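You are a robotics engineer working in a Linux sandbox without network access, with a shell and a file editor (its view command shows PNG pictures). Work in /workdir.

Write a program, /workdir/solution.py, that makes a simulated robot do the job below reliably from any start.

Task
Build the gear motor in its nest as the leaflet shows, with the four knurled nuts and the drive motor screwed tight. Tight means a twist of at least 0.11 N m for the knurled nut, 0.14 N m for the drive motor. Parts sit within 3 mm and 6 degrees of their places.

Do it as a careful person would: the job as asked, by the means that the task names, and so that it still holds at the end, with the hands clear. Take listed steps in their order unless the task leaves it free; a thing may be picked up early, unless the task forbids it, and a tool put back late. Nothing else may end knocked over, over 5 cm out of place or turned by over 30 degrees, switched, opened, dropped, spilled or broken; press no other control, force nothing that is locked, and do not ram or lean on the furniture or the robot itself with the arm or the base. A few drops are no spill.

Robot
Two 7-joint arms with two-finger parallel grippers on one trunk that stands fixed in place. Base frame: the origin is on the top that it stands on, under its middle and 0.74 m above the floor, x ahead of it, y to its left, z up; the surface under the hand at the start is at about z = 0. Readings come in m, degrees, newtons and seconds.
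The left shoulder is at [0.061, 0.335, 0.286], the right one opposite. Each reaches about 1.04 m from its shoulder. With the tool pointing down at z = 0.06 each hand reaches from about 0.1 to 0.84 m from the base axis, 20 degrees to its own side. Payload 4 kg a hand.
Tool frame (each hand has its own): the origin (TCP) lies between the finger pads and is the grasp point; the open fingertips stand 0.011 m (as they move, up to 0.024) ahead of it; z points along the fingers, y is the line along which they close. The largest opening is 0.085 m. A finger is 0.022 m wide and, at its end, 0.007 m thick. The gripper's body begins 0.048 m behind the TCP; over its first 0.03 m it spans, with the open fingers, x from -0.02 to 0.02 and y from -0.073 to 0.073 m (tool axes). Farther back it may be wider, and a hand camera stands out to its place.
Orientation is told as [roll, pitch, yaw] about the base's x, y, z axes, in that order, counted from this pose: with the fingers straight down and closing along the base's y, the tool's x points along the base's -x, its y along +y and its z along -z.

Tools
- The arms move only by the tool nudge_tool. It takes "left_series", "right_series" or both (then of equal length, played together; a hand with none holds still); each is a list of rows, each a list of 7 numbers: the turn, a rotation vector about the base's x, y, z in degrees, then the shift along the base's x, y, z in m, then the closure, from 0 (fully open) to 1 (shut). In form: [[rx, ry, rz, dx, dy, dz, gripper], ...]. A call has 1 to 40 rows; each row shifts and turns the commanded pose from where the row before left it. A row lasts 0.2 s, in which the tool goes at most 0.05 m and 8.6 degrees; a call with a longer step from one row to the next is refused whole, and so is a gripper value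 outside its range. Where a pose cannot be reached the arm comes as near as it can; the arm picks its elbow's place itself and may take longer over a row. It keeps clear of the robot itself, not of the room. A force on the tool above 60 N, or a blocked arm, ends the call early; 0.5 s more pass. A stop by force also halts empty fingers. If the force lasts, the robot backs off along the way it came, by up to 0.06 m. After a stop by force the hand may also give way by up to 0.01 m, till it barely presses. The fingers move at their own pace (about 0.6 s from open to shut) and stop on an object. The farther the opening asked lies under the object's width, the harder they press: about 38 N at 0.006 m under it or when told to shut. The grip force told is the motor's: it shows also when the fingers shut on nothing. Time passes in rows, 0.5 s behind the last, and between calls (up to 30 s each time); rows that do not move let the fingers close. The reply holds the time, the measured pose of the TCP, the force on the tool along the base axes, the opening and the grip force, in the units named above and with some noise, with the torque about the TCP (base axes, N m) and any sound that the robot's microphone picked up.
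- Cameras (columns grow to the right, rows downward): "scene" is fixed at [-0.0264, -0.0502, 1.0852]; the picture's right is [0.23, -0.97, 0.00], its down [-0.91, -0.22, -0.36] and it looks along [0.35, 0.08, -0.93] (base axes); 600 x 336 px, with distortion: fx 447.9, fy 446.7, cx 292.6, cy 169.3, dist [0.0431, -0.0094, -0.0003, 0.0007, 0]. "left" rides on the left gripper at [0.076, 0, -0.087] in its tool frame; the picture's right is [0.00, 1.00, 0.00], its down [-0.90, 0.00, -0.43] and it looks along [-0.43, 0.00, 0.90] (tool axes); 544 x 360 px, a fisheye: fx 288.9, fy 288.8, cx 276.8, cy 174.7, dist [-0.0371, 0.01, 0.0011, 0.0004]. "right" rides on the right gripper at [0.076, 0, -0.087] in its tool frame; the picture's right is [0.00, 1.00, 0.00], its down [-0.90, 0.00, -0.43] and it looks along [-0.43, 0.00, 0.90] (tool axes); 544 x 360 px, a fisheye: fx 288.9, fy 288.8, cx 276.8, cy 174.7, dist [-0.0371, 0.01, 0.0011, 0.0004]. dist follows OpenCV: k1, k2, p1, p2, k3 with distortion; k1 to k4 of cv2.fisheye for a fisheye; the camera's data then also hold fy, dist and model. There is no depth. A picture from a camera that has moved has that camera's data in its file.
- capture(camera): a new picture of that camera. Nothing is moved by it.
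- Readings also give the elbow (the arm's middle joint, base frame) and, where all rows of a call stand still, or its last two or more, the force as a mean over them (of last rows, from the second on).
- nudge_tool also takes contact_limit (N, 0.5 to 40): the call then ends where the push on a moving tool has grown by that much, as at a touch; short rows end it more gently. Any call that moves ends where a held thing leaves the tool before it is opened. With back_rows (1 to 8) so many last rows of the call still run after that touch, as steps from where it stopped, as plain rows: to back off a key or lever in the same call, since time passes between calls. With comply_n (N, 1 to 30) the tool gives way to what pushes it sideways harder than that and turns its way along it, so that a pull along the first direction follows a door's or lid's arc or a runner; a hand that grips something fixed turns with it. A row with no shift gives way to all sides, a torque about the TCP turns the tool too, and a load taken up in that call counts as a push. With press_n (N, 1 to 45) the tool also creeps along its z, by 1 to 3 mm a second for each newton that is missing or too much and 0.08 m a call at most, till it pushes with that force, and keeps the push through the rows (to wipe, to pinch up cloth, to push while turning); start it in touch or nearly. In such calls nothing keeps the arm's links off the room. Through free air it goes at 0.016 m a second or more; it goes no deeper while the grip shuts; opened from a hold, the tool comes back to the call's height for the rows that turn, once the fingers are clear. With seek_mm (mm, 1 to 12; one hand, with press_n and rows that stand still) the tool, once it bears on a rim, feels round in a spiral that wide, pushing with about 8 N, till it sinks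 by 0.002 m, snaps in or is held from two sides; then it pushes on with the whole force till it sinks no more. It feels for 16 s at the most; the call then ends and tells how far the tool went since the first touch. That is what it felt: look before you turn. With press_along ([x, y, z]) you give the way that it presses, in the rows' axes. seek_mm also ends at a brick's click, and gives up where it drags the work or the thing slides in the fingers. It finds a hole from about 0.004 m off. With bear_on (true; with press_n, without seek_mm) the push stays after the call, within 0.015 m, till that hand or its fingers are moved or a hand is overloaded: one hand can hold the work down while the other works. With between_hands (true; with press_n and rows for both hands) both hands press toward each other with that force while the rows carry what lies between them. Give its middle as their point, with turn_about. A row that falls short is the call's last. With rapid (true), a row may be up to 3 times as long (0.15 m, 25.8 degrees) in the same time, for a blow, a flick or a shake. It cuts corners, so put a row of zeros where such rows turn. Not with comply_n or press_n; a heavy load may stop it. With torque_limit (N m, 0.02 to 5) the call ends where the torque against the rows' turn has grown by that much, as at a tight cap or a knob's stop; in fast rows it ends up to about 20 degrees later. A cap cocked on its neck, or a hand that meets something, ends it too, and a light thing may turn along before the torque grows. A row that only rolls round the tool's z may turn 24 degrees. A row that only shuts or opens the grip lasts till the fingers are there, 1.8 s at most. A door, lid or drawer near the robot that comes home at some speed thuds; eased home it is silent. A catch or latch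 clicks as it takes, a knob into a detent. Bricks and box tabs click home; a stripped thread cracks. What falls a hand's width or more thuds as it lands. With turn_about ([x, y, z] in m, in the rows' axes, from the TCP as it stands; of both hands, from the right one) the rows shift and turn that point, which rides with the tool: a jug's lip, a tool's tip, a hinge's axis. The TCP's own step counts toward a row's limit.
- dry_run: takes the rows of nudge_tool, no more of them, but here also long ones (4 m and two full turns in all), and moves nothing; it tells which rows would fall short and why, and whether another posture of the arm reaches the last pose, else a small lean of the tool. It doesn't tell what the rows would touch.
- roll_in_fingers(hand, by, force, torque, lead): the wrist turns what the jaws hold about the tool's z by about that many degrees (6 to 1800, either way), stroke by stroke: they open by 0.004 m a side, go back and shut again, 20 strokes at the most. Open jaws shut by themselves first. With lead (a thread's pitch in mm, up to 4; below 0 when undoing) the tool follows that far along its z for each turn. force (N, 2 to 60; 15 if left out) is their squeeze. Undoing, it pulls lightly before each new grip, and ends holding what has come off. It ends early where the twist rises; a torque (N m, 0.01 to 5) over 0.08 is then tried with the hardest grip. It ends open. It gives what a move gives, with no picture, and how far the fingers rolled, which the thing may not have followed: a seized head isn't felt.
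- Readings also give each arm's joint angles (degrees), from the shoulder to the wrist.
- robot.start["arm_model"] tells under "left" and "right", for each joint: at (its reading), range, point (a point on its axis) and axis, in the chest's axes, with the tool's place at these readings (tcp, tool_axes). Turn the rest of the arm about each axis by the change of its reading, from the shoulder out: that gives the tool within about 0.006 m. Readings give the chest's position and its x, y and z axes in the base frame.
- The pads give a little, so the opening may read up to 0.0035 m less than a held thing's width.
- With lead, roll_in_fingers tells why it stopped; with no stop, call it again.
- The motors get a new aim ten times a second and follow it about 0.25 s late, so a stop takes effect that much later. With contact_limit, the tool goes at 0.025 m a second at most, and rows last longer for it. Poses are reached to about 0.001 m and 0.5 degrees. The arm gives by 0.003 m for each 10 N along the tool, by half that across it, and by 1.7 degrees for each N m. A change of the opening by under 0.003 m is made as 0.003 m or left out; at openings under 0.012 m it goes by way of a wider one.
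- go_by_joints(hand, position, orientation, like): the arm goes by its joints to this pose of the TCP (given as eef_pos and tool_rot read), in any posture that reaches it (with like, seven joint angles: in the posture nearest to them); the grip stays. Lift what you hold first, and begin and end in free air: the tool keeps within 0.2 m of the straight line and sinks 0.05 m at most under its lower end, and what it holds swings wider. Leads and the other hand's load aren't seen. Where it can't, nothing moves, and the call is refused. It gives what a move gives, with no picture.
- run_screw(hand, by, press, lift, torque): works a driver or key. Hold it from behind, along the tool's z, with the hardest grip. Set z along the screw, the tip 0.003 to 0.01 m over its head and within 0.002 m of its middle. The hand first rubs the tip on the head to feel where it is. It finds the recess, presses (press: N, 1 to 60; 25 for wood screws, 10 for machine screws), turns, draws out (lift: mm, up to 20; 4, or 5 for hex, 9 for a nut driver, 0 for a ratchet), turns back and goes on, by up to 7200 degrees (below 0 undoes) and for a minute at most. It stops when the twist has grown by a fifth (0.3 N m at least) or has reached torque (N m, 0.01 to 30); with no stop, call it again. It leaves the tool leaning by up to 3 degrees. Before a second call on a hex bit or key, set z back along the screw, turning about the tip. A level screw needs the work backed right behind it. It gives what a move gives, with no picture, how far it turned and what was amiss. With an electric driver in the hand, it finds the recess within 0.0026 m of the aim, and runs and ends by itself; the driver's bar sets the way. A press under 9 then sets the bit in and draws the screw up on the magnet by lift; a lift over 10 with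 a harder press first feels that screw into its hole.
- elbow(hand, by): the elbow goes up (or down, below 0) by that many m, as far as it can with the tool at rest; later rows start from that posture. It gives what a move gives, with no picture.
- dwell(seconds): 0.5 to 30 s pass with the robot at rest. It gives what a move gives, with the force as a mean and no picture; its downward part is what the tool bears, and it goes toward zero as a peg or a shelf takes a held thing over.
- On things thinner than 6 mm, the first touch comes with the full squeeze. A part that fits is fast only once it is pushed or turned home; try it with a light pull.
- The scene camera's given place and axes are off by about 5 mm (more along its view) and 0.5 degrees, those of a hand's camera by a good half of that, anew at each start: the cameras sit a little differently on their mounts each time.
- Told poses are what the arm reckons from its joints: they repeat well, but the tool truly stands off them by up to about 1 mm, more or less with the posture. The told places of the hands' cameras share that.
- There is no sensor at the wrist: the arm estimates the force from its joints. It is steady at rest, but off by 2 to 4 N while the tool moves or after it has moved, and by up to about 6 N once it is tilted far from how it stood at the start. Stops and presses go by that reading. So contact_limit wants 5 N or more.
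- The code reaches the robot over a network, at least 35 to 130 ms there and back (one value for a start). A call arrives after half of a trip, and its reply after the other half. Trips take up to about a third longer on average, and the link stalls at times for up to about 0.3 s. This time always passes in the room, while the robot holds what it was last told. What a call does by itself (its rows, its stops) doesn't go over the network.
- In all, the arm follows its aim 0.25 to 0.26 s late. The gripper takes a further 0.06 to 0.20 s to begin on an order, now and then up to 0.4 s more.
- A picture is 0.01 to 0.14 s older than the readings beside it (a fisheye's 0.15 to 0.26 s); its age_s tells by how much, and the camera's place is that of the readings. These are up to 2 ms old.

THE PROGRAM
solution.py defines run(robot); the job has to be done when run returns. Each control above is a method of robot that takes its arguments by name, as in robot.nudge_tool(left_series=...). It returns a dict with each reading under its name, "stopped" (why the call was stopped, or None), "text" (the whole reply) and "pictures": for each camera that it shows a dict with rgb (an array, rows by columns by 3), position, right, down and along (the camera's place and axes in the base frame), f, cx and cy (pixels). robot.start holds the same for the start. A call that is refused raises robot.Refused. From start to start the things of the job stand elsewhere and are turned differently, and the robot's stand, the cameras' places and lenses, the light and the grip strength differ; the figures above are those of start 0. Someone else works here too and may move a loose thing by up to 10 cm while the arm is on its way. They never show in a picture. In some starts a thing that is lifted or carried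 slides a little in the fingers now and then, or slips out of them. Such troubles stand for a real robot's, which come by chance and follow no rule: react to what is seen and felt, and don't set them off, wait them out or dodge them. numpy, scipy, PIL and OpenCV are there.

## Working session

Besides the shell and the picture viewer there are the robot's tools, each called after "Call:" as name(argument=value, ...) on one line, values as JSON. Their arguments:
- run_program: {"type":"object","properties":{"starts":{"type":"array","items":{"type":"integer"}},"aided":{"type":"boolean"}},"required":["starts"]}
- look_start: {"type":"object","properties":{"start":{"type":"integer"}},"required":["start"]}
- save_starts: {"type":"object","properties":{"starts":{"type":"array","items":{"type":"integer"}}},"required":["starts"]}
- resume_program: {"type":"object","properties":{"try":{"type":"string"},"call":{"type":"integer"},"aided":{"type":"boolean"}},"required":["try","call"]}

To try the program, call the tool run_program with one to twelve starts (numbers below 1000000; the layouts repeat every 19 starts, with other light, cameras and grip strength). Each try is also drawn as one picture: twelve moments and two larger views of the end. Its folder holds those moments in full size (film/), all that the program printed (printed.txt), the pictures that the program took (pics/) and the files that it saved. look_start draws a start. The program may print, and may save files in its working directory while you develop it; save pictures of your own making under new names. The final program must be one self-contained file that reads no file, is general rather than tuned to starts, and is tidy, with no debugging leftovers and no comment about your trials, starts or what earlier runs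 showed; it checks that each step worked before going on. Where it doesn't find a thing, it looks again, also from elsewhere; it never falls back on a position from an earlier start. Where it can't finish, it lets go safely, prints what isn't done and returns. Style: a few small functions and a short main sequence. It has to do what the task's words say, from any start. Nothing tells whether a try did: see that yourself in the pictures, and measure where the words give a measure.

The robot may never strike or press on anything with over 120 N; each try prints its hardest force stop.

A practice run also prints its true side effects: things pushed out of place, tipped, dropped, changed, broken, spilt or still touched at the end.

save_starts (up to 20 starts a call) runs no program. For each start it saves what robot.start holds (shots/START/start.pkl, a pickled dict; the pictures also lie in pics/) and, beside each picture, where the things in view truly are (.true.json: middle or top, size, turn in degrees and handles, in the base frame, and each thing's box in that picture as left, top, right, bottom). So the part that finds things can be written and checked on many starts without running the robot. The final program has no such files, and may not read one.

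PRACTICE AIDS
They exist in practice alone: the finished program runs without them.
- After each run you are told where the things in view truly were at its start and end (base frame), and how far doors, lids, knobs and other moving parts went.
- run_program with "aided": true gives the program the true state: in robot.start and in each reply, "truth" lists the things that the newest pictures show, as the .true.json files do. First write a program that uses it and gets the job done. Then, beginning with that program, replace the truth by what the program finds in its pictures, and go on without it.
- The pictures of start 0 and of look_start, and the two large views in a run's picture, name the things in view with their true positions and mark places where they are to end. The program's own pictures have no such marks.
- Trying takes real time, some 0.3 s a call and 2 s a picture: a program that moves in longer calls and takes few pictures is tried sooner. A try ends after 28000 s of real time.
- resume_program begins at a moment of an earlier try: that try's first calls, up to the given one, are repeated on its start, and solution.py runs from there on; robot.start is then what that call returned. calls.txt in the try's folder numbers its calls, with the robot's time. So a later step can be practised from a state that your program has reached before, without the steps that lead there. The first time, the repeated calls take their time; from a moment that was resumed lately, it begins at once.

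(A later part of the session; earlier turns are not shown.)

```bash
cd /workdir && wc -l p1.py p2.py devtail.py && cat p1.py
```

```text
  564 p1.py
  763 p2.py
  100 devtail.py
 1427 total
"""Builds the gear motor in its nest, step by step as the leaflet shows.

Lengths are in mm, angles in degrees, poses are 4x4 matrices. A hand's pose has z pointing away from
the fingers, y along the line on which they close and its camera toward -x. A part's pose lies in the
middle of its top face.
"""
from collections import namedtuple
from contextlib import suppress
from dataclasses import dataclass
from functools import cached_property, lru_cache
from itertools import islice

import cv2
import numpy as np
from numpy.linalg import inv, norm
from scipy.ndimage import gaussian_filter1d
from scipy.spatial.distance import cdist
from scipy.spatial.transform import Rotation


class Trouble(Exception):
    """A step did not work and can be tried again."""


class Failure(Exception):
    """The job cannot go on."""


# ---------------------------------------------------------------- geometry

def wrap(angle, period=360.0):
    return (angle + period / 2) % period - period / 2


def heading(angle):
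    return np.array([np.cos(np.radians(angle)), np.sin(np.radians(angle))])


def direction(vector):
    return np.degrees(np.arctan2(vector[1], vector[0]))


def pose(position=(0, 0, 0), yaw=0.0, tilt=0.0, roll=0.0):
    T = np.eye(4)
    T[:3, :3] = Rotation.from_euler('xyz', [roll, tilt, yaw], degrees=True).as_matrix()
    T[:3, 3] = position
    return T


def raised(T, height):
    return pose((0, 0, height)) @ T


def yaw_of(T):
    return direction((T[1, 1], -T[0, 1]))


def tilt_of(T):
    return direction((T[2, 2], -T[2, 0]))


def upright(T):
    return T[2, 2] > 0.99


def apply(T, points):
    return np.asarray(points) @ T[:3, :3].T + T[:3, 3]


def difference(goal, now):
    """The turn and the shift that lead from one pose to another, as in a row."""
    turn = Rotation.from_matrix(goal[:3, :3] @ now[:3, :3].T).as_rotvec(degrees=True)
    return np.r_[turn, goal[:3, 3] - now[:3, 3]]


# ---------------------------------------------------------------- the parts
# An outline has a row for each edge point: place, outward normal, tangent, and 1 if it is lighter
# outside, -1 if it is darker, 0 if either may be.

def circle(radius, z=0.0, at=(0, 0), n=32, lighter=0):
    normals = heading(np.arange(n) * 360 / n).T
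    return np.array([[*(at + radius * a), z, *a, 0, -a[1], a[0], 0, lighter] for a in normals])


def square(half, z=0.0, n=10, lighter=0):
    side = np.array([[half, u * half, z, 1, 0, 0, 0, 1, 0, lighter] for u in np.linspace(-0.8, 0.8, n)])
    return np.vstack([moved(side, pose(yaw=a)) for a in (0, 90, 180, 270)])


def moved(outline, T):
    return np.c_[apply(T, outline[:, :3]), outline[:, 3:6] @ T[:3, :3].T, outline[:, 6:9] @ T[:3, :3].T, outline[:, 9]]


class Solid(namedtuple('Solid', 'radius top bottom at square', defaults=((0, 0), False))):
    """An upright cylinder or square block."""

    def rims(self):
        return np.vstack([square(self.radius, z) if self.square else circle(self.radius, z, self.at, int(2.6 * self.radius))
                          for z in (self.top, self.bottom)])

    def flanks(self, eye):
        side = heading(direction(eye) + 90)
        return [[*(self.at + self.radius * normal), z, *normal, 0, 0, 0, 1, 0] for normal in (side, -side)
                for z in np.arange(self.bottom + 1, self.top, 2) if not self.square]

    def contains(self, points):
        across = norm(points[..., :2] - self.at, np.inf if self.square else 2, axis=-1)
        return (across < self.radius - 0.2) & (points[..., 2] < self.top - 0.2) & (points[..., 2] > self.bottom + 0.2)


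@dataclass(frozen=True, eq=False)
class Part:
    name: str
    kind: str
    colour: str
    outline: np.ndarray  # of its top face
    solids: list         # the widest first
    hole: float          # radius of the hole in its middle
    rests: tuple = (0,)  # the tilts at which it can lie on the bench
    bite: float = 0      # how far the fingertips reach below its top face
    seat: float = 0      # top face above the nest's floor when it is home
    entry: float = 0     # height above home at which it first meets the other parts
    guided: float = 0    # height above home below which it is in, and may be let go
    proud: float = 0     # height above home to which the fingers bring it
    racked: float = 0    # foot above the bench while it waits in the rack
    tall: float = 0      # studs or pins above its top face
    pitch: float = 0
    torque: float = 0

    @property
    def square(self):
        return self.solids[0].square

    @property
    def width(self):
        return 2 * self.solids[0].radius

    @property
    def radius(self):
        return self.width / 2 * (2 ** 0.5 if self.square else 1)

    @property
    def length(self):
        return -min(solid.bottom for solid in self.solids)

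    @property
    def waist(self):
        """The point at which it is taken when it lies."""
        return np.array([0, 0, max(self.solids[0].bottom / 2, -14)])

    @cached_property
    def rims(self):
        return np.vstack([solid.rims() for solid in self.solids])

    def resting(self, place, yaw=0, tilt=0):
        """Its pose on the bench, with the waist over this place."""
        T = pose((0, 0, 0), yaw, tilt)
        lowest = min(apply(T, self.rims[:, :3])[:, 2].min(), self.tall * T[2, 2])
        return pose((*(place - apply(T, self.waist)[:2]), -lowest)) @ T

    def contour(self, eye):
        """The edges that are seen from this point, given in the part's frame."""
        outline = np.vstack([self.rims, *[row for solid in self.solids for row in solid.flanks(eye)]])
        rays = outline[:, None, :3] + np.arange(1, 60, 1.5)[:, None] * eye / norm(eye)
        return outline[~np.any([solid.contains(rays).any(1) for solid in self.solids], 0)]


def turned(*steps):
    """The solids of a round part, from the radius and length of each step."""
    levels = -np.cumsum([0, *[length for _, length in steps]])
    return [Solid(radius, top, bottom) for (radius, _), top, bottom in zip(steps, levels, levels[1:])]


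def block(width, length):
    return [Solid(width / 2, 0, -length, square=True)]


STUDS = np.array([(22, 22), (-22, -22), (22, -22), (-22, 22)])
PINS = 13 * heading(np.array([60, 180, 300])).T
STUD_TOP = 71
PEDESTAL = (50, 62, 8)  # half length, half width and height of the plate that the nest stands on
RACK = (60, -215)       # its middle, from the nest

BOLT_HOLES = np.vstack([circle(2.3, at=stud, n=12, lighter=1) for stud in STUDS])
RING = np.vstack([square(28), circle(21.7), BOLT_HOLES])
PLANET = np.vstack([circle(8), circle(2, n=16, lighter=1)])
NEST_HOLE = circle(7.8, n=64, lighter=1)

NEST = Part('nest', 'nest', 'white', np.vstack([square(39.1, 3.6, 6, -1), square(28.5, 3.6, 6), NEST_HOLE]),
            block(78, 32), hole=7.8)
FLANGE = Part('output flange', 'flange', 'steel', np.vstack([square(28), circle(8, lighter=1)]),
              block(56, 16) + [Solid(2, 55, 0, stud) for stud in STUDS],
              hole=8, rests=(0, 90, 180), bite=9, seat=16, entry=5, guided=2, tall=55)
BUSH = Part('bronze bush', 'bush', 'gold', np.vstack([circle(11), circle(4.2, n=20, lighter=1)]), turned((11, 6), (8, 12)),
            hole=4.2, rests=(0, 75, 90, 180), bite=5, seat=22, entry=13, guided=8, proud=6.6)
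OUTPUT_CARRIER = Part('output carrier', 'carrier', 'steel', circle(18.2, n=48), turned((19, 4.5), (4, 39)),
                      hole=0, rests=(0, 68.5, 141.5, 180), bite=6, seat=27, entry=39, guided=30, tall=9.5)
BRASS_PLANET = Part('brass planet gear', 'planet', 'gold', PLANET, turned((8, 10)),
                    hole=2, rests=(0, 90), bite=4.5, seat=37.3, entry=10, guided=8.3, proud=6.5)
GREY_RING = Part('grey ring gear', 'frame', 'steel', RING, block(56, 23),
                 hole=21.7, rests=(0, 90), bite=16, seat=39, entry=55, guided=40)
BLACK_CARRIER = Part('black carrier', 'carrier', 'black', circle(19, n=48), turned((19, 4), (5.5, 10)),
                     hole=0, rests=(0, 36, 141.5, 180), bite=3.2, seat=43.2, entry=11, guided=2.5, racked=36.6, tall=9.5)
WHITE_PLANET = Part('white planet gear', 'planet', 'white', PLANET, turned((8, 10)),
                    hole=2, rests=(0, 90), bite=4.5, seat=53.4, entry=10, guided=8.3, proud=6.5)
BLACK_RING = Part('black ring gear', 'frame', 'black', RING, block(56, 16),
                  hole=21.7, rests=(0, 90), bite=12, seat=55, entry=32, guided=12)
PLATE = Part('motor plate', 'frame', 'blue', np.vstack([square(28), circle(8.4, 1.7, lighter=1), BOLT_HOLES]), block(56, 9),
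             hole=8.4, bite=7, seat=64, entry=16, guided=3.5)
NUT = Part('knurled nut', 'screw', 'red', np.vstack([circle(7.3), circle(2, n=16, lighter=1)]), turned((7.5, 14)),
           hole=2, rests=(0, 90), bite=9.5, seat=78, entry=7, guided=5.6, proud=4.3, pitch=0.7, torque=0.18)
MOTOR = Part('drive motor', 'screw', 'black', circle(14, n=48), turned((14, 38), (8, 7), (5, 14)),
             hole=0, rests=(90,), bite=20, seat=104, entry=21, guided=5.5, proud=3.5, racked=24, tall=2,
             pitch=1.0, torque=0.25)

MIDDLE = (0, 0)
LEAFLET = [(FLANGE, MIDDLE), (BUSH, MIDDLE), (OUTPUT_CARRIER, MIDDLE),
           *[(BRASS_PLANET, pin) for pin in PINS], (GREY_RING, MIDDLE), (BLACK_CARRIER, MIDDLE),
           *[(WHITE_PLANET, pin) for pin in PINS], (BLACK_RING, MIDDLE), (PLATE, MIDDLE),
           *[(NUT, stud) for stud in STUDS], (MOTOR, MIDDLE)]


# ---------------------------------------------------------------- pictures

CAMERA_MOUNT = pose((-76, 0, 87), tilt=-25.5) @ pose(yaw=90, roll=180)


@lru_cache
def unhidden(shape):
    """The pixels of a hand camera that the open gripper and the lens's rim leave free."""
    rows, columns = np.indices(shape)
    x, y = columns - shape[1] / 2 - 5, rows - shape[0] / 2 + 5
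    free = (np.hypot(x, y) < 285) & ((y < 37) | ((abs(x) < 85) & (y < 160)))
    return cv2.erode(free.astype(np.float32), np.ones((7, 7)), borderValue=0)


class View:
    """A picture from a hand's camera."""

    def __init__(self, picture, arm):
        self.arm, self.hand = arm, arm.pose
        self.focal = np.array([picture['f'], picture['fy']])
        self.centre = np.array([picture['cx'], picture['cy']])
        self.distortion = [*picture['dist'][::-1], 1]
        self.rgb = cv2.GaussianBlur(picture['rgb'].astype(np.float32), (0, 0), 0.7)

    @property
    def camera(self):
        return self.hand @ self.arm.mount

    @cached_property
    def colours(self):
        """Masks of the parts' colours; the green mat tells the cast and the strength of the light."""
        log = np.log(self.rgb + 8)
        u, v = log[..., 1] - log[..., 0], log[..., 1] - log[..., 2]
        green = (u > 0.3) & (u < 0.85) & (v > 0.1) & (v < 0.55)
        if green.sum() < 500:
            raise Trouble('the bench is not in view')
        u, v = u - np.median(u[green]) + 0.56, v - np.median(v[green]) + 0.31
        light = self.rgb.max(2) / np.median(self.rgb[green, 1])
        red = (u < -0.3) & (v < 0.25 - 0.3 * u)
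        gold = (v - 0.55 * u > 0.25) & (v > 0.2) & (u < 0.25) & ~red
        grey = (u < 0.28) & ~red & ~gold
        gold &= self.rgb[..., 0] > 0.6 * cv2.dilate(self.rgb[..., 0] * gold, np.ones((13, 13)))
        masks = dict(mat=(u > 0.28) & (v > 0.05) & (v < 0.6), red=red, gold=gold, blue=(v < -0.2) & (u > 0.3),
                     white=grey & (light > 0.75), steel=grey * np.clip(0.3 + light, 0, 1),
                     black=grey * np.clip(2.4 - 2 * light, 0, 1))
        return {name: mask.astype(np.float32) for name, mask in masks.items()}

    def project(self, points):
        q = apply(inv(self.camera), points)
        r = np.maximum(np.hypot(q[..., 0], q[..., 1]), 1e-9)
        angle = np.arctan2(r, q[..., 2])
        bent = angle * np.polyval(self.distortion, np.minimum(angle, 1.3) ** 2)
        return q[..., :2] * (bent / r)[..., None] * self.focal + self.centre

    def sample(self, pixels, image=None):
        method = cv2.INTER_CUBIC if image is None else cv2.INTER_LINEAR
        return cv2.remap(self.rgb if image is None else image, pixels.astype(np.float32), None, method)

    def edges(self, outline, reach):
        """For each point of the outline the strongest edge within reach: its pixel, normal and weight."""
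        points, normals = outline[:, :3], outline[:, 3:6]
        pixels = self.project(points)
        along = self.project(points + 0.1 * outline[:, 6:9]) - pixels
        along /= norm(along, axis=1, keepdims=True) + 1e-12
        across = along[:, ::-1] * [1, -1]
        across *= np.sign(((self.project(points + 0.1 * normals) - pixels) * across).sum(1))[:, None]
        steps = np.arange(-reach - 1, reach + 1.01, 0.25)
        line = pixels[:, None] + steps[:, None] * across[:, None]
        profile = sum(self.sample(line + k * along[:, None]) for k in (-0.7, 0, 0.7)) / 3
        change = profile[:, 4:] - profile[:, :-4]
        slope = norm(change, axis=2) * (change.sum(2) * outline[:, 9:] >= 0)
        k, i = np.arange(len(pixels)), slope[:, 2:-2].argmax(1) + 2
        before, peak, after = slope[k, i - 2], slope[k, i], slope[k, i + 2]
        finer = np.clip(0.25 * (before - after) / np.minimum(before - 2 * peak + after, -1e-6), -0.5, 0.5)
        weight = (peak >= np.maximum(before, after)) * np.clip((peak - 3) / 10, 0, 1)
        return pixels + (steps[i + 2] + finer)[:, None] * across, across, weight


def solve(views, outlines, place, spread, reaches):
    """Find the unknowns x at whose pose place(x) each view's outline lies on edges; also the share that does."""
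    x = np.zeros(len(spread))
    for reach in reaches:
        found = [view.edges(moved(outline, place(x * spread)), reach) for view, outline in zip(views, outlines)]
        strength = np.concatenate([edge[2] for edge in found])

        def misfit(x):
            T = place(x * spread)
            return np.concatenate([((view.project(apply(T, outline[:, :3])) - pixels) * normals).sum(1)
                                   for view, outline, (pixels, normals, _) in zip(views, outlines, found)])
        for _ in range(4):
            r = misfit(x)
            J = np.stack([(misfit(x + d) - r) / 1e-3 for d in 1e-3 * np.eye(len(x))], 1)
            w = strength / (1 + (r / (0.3 * reach)) ** 2)
            x -= np.linalg.solve(J.T @ (w[:, None] * J) + np.eye(len(x)), J.T @ (w * r) + x)
    return x * spread, np.mean((strength > 0.1) & (abs(misfit(x)) < 0.8))


def fit(views, outlines, guess, spread):
    """The pose near a guess that suits the views; spread says how far x, y, z, yaw and tilt may be off."""
    def place(x):
        return pose(guess[:3, 3] + x[:3], yaw_of(guess) + x[3], tilt_of(guess) + x[4])
    x, quality = solve(views, outlines, place, spread, (4, 2.5, 1.5, 1.5))
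    return place(x), quality


def sharpest(views, outlines, T, shifts, blur=0.6):
    """T, shifted so that the pictures have most contrast across the outlines; and that contrast."""
    score = 0
    for view, outline in zip(views, outlines):
        outline = moved(outline, T)
        inner, outer = (view.sample(view.project(outline[:, :3] + s * outline[:, 3:6] + shifts[:, None])) for s in (-blur, blur))
        contrast = norm(outer - inner, axis=-1) * ((outer - inner).sum(-1) * outline[:, 9] >= 0)
        score += np.sqrt(np.minimum(contrast, 50)).mean(1)
    return pose(shifts[score.argmax()]) @ T, score.max()


def sideways(reach, step):
    steps = np.arange(-reach // step, reach // step + 1) * step
    return np.array([(x, y, 0) for x in steps for y in steps if np.hypot(x, y) <= reach])


def upward(low, high):
    return np.outer(np.arange(low, high, 0.25), (0, 0, 1))


def make_out(views, part, place):
    """How the part lies on the bench near this place, if it may have fallen over; and how well that fits."""
    def contours(T):
        return [part.contour(apply(inv(T), view.camera[:3, 3])) for view in views]
    results = []
    for tilt in part.rests:
        poses = [part.resting(place, yaw, tilt) for yaw in range(0, 360 if tilt % 180 else 90 if part.square else 1, 12)]
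        guesses = [sharpest(views, contours(T), T, sideways(18, 2), 1.5) for T in poses]
        for T, _ in sorted(guesses, key=lambda guess: -guess[1])[:3]:
            free = tilt % 180 > 0
            for _ in range(2):
                T, quality = fit(views, contours(T), T, (3, 3, 0, 6 * (free or part.square), 0.1 * free))
            results.append((T, quality))
    return max(results, key=lambda result: result[1])


def pin_yaw(views, T):
    """The direction of a carrier's pins: where all three show an upright edge on either side."""
    ring = 13 * heading(np.arange(0, 360, 0.25)).T
    points = np.array([[(*p, z) for z in np.arange(1.5, 9.1, 0.75)] for p in ring]) + T[:3, 3]
    score = 0
    for view in views:
        side = np.cross(points - view.camera[:3, 3], [0, 0, 1])
        side /= norm(side, axis=-1, keepdims=True)
        a, b, c, d = (view.sample(view.project(points + s * side)) for s in (-2.15, -1.35, 1.35, 2.15))
        score += np.sqrt(norm(a - b, axis=-1) * norm(c - d, axis=-1)).mean(1).reshape(3, -1).sum(0)
    return gaussian_filter1d(score, 6, mode='wrap').argmax() / 4


# ---------------------------------------------------------------- the bench, as a map

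CELL = 2
COLUMNS = np.array([(60, 330), (60, -330), (0, 0)])  # where the two arms and the mast stand on the bench
GRID = np.dstack(np.meshgrid(np.arange(-140, 1060, CELL), np.arange(-680, 680, CELL), indexing='ij'))
LEVELS = (2, 5, 8, 11, 15, 19, 24, 30, 37, 45, 54, 64, 76, 90, 110, 135, 165, 200, 240, 280)


def cells(points):
    index = np.round((np.asarray(points)[..., :2] - GRID[0, 0]) / CELL).astype(int)
    return tuple(np.moveaxis(np.clip(index, 0, np.array(GRID.shape[:2]) - 1), -1, 0))


def distances(place):
    return norm(GRID - place, axis=-1)


def covered(points, margin):
    """The cells under the convex hull of these points."""
    hull = cv2.convexHull(np.transpose(cells(points)[::-1]).astype(np.int32))
    return grown(cv2.fillConvexPoly(np.zeros(GRID.shape[:2], np.uint8), hull, 1), margin) > 0


def footprint(part, T, margin):
    return covered(apply(T, part.rims[:, :3]), margin)


def grown(image, radius):
    size = 2 * int(radius / CELL) + 1
    return cv2.dilate(image.astype(np.float32), cv2.getStructuringElement(cv2.MORPH_ELLIPSE, (size, size)))


def depth_inside(mask):
    return CELL * cv2.distanceTransform(np.pad(mask, 1).astype(np.uint8), cv2.DIST_L2, 5)[1:-1, 1:-1]


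def band(image, inner, outer):
    """The mean over a ring round each cell."""
    n = int(outer / CELL) + 1
    r = CELL * np.hypot(*np.mgrid[-n:n + 1, -n:n + 1])
    kernel = np.clip(np.minimum(r - inner, outer - r) / CELL + 0.5, 0, 1)
    return cv2.filter2D(image, -1, kernel / kernel.sum())


def from_above(views, z, *colours):
    """Maps of these colours at height z; steep views count most."""
    points = np.dstack([GRID, np.full(GRID.shape[:2], z)])
    total, weights = 0, 1e-4
    for view in views:
        pixels, ray = view.project(points), view.camera[:3, 3] - points
        weight = view.sample(pixels, unhidden(view.rgb.shape[:2])) * (ray[..., 2] / norm(ray, axis=-1)) ** 8
        total = total + weight * np.array([view.sample(pixels, view.colours[c]) for c in colours])
        weights = weights + weight
    return (total / weights).astype(np.float32)


def likeness(views, part, z):
    """For each cell, how much it looks like the middle of the part's top face at height z; and its colour."""
    colour, mat = from_above(views, z, part.colour, 'mat')
    score = band(colour, part.hole + 1 if part.hole > 2 else -2, part.width / 2 - 1.5)
    score -= band(colour, part.radius + 2.5, part.radius + 6.5)
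    if part.hole > 2:
        score -= band(colour, -2, 0.7 * part.hole) * (1 if part.hole > 20 else 0.3)
    return score * np.minimum(1, 0.3 + 2 * band(mat, part.radius + 6, part.radius + 36)), colour


def best_place(part, z, score, colour):
    """The rough pose of the part at the best cell; a square's yaw comes from its corners."""
    T = pose((*GRID[np.unravel_index(score.argmax(), score.shape)], z))
    if not part.square:
        return T
    corners = abs(distances(T[:2, 3]) / (part.width / 2) - 1.2) < 0.2
    angles = np.radians(direction((GRID[corners] - T[:2, 3]).T))
    return T @ pose(yaw=np.angle((colour[corners] * np.exp(4j * angles)).sum(), deg=True) / 4 - 45)


class Bench:
    """What a round of pictures tells: where the mat is, how high things stand on it, where parts may be."""

    def __init__(self, views):
        self.views = views
        self.mat = from_above(views, 0, 'mat')[0] > 0.5
        _, labels, stats, _ = cv2.connectedComponentsWithStats(cv2.erode(self.mat.astype(np.uint8), None))
        hull = cv2.convexHull(cv2.findNonZero((labels == 1 + stats[1:, 4].argmax()).astype(np.uint8)))
        self.inland = depth_inside(cv2.fillConvexPoly(np.zeros(self.mat.shape, np.uint8), hull, 1))
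        self.likeness = {}
        self.fixed = np.zeros(self.mat.shape, np.float32)  # heights of the nest, built up, and of its plate
        self.rack = np.zeros(self.mat.shape, bool)

    @cached_property
    def searched(self):
        return (self.inland > 45) & (self.heights < 120)

    @cached_property
    def heights(self):
        """Space is free where some picture shows the mat through it."""
        heights = np.zeros(self.mat.shape, np.float32)
        off_robot = np.min([distances(column) for column in COLUMNS], 0)
        for z, above in zip(LEVELS, LEVELS[1:]):
            supported = grown(heights >= z, 16) > 0 if z > LEVELS[0] else True
            possible = supported & (self.inland > min(10 + 0.7 * z, 100)) & (off_robot > (150 if z > 50 else 0))
            points = np.c_[GRID[possible], np.full(possible.sum(), z)]
            seen = np.zeros(len(points))
            for view in self.views:
                rows, columns = view.rgb.shape[:2]
                u, v = np.clip(np.round(view.project(points)), 0, [columns - 1, rows - 1]).astype(int).T
                shown = unhidden((rows, columns))[v, u]
                filled = shown * view.colours['mat'][v, u] == 0
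                points, seen = points[filled], (seen + shown)[filled]
            heights[cells(points[seen >= 2])] = above
        return heights

    def reserve(self, nest):
        """Put the nest into the map as it is known to be."""
        x, y = np.moveaxis((GRID - nest[:2, 3]) @ nest[:2, :2], -1, 0)
        out = np.maximum(abs(x), abs(y))
        plate = (abs(x) < PEDESTAL[0]) & (abs(y) < PEDESTAL[1])
        self.fixed[:] = np.select([out < 30, out < 40, plate], [NEST.length + STUD_TOP, NEST.length + 4, PEDESTAL[2]])
        self.rack = (abs(x - RACK[0]) < 16) & (abs(y - RACK[1]) < 110)
        self.heights[plate] = 0
        self.searched &= out > 40

    def find(self, part, count=1):
        """The likeliest poses of the part, standing upright on the bench or in the rack."""
        top = part.racked + part.length
        if part not in self.likeness:
            self.likeness[part] = likeness(self.views, part, top)
        score, colour = self.likeness[part]
        score, found = score * self.searched * (~self.rack | (part.racked > 0)), []
        while len(found) < count and score.max() > 0.25:
            T = best_place(part, top, score, colour)
            found.append(raised(T, self.fixed[cells(T[:3, 3])]))
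            score[footprint(part, T, 4)] = 0
        return found

    def stock(self, parts):
        """Where these parts stand."""
        return [(part, T) for part in set(parts) for T in self.find(part, parts.count(part))]

    def strays(self, part, others, bare):
        """The places of things that may be the part lying down; first those where the mat was bare before."""
        colour, mat = from_above(self.views, 10, part.colour, 'mat')
        things = (mat < 0.3) & (self.inland > 45) & (grown(self.fixed + self.rack, 4) == 0)
        for other, T in self.stock([other for other in others if other is not part]):
            things &= ~footprint(other, T, 6)
        places = []
        for mask in (things & (depth_inside(bare) > 8), things):
            count, labels = cv2.connectedComponents(grown(mask, 4).astype(np.uint8))
            patches = [mask & (labels == i) for i in range(1, count)]
            for patch in sorted(patches, key=lambda patch: -colour[patch].sum()):
                size, place = patch.sum() * (CELL / part.width) ** 2, GRID[patch].mean(0)
                alike = 0.1 < size < 3 and self.heights[patch].max() < 100 and colour[patch].mean() > 0.2
                if alike and all(norm(place - other) > 15 for other in places):
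                    places.append(place)
        return places

    def take(self, part, T):
        self.heights[footprint(part, T, 4 if upright(T) else 10)] = 0
        self.searched &= ~footprint(part, T, 0)

    def put(self, part, T):
        top = max(apply(T, part.rims[:, :3])[:, 2].max(), T[2, 3] + part.tall * T[2, 2])
        np.maximum(self.heights, top * footprint(part, T, 0), out=self.heights)

    def edge_room(self, balls):
        """How far these balls stay inside the mat's edges, beyond which there may be a wall."""
        return (self.inland[cells(balls)] - balls[:, 3]).min()

    def lift(self, points):
        """How far these points have to rise to pass over everything."""
        return (grown(np.maximum(self.heights, self.fixed), 10)[cells(points)] + 10 - points[..., 2]).max()

    def room(self, part, T):
        """A function that tells how much room, up to 10 mm, some points have among the part's neighbours."""
        heights = np.maximum(np.where(footprint(part, T, 3 if upright(T) else 10), 0, self.heights), self.fixed)
        maps = np.array([grown(heights, radius) for radius in (0, 2, 4, 6, 8)])

        def measure(points):
            gaps = (points[:, 2] - maps[(slice(None), *cells(points))]).min(1)
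            return 2 * (gaps > 0.5).sum() + 0.2 * min(gaps[0], 0)
        return measure

    def free_places(self, near):
        """Places with bare mat all round, the nearest first."""
        room = depth_inside(self.mat & (self.heights + self.fixed + self.rack == 0))[::10, ::10].ravel()
        places = GRID[::10, ::10].reshape(-1, 2)
        cost = norm(places - near, axis=1) - 8 * np.minimum(room, 85)
        return [places[i] for i in cost.argsort() if room[i] > 50]
```

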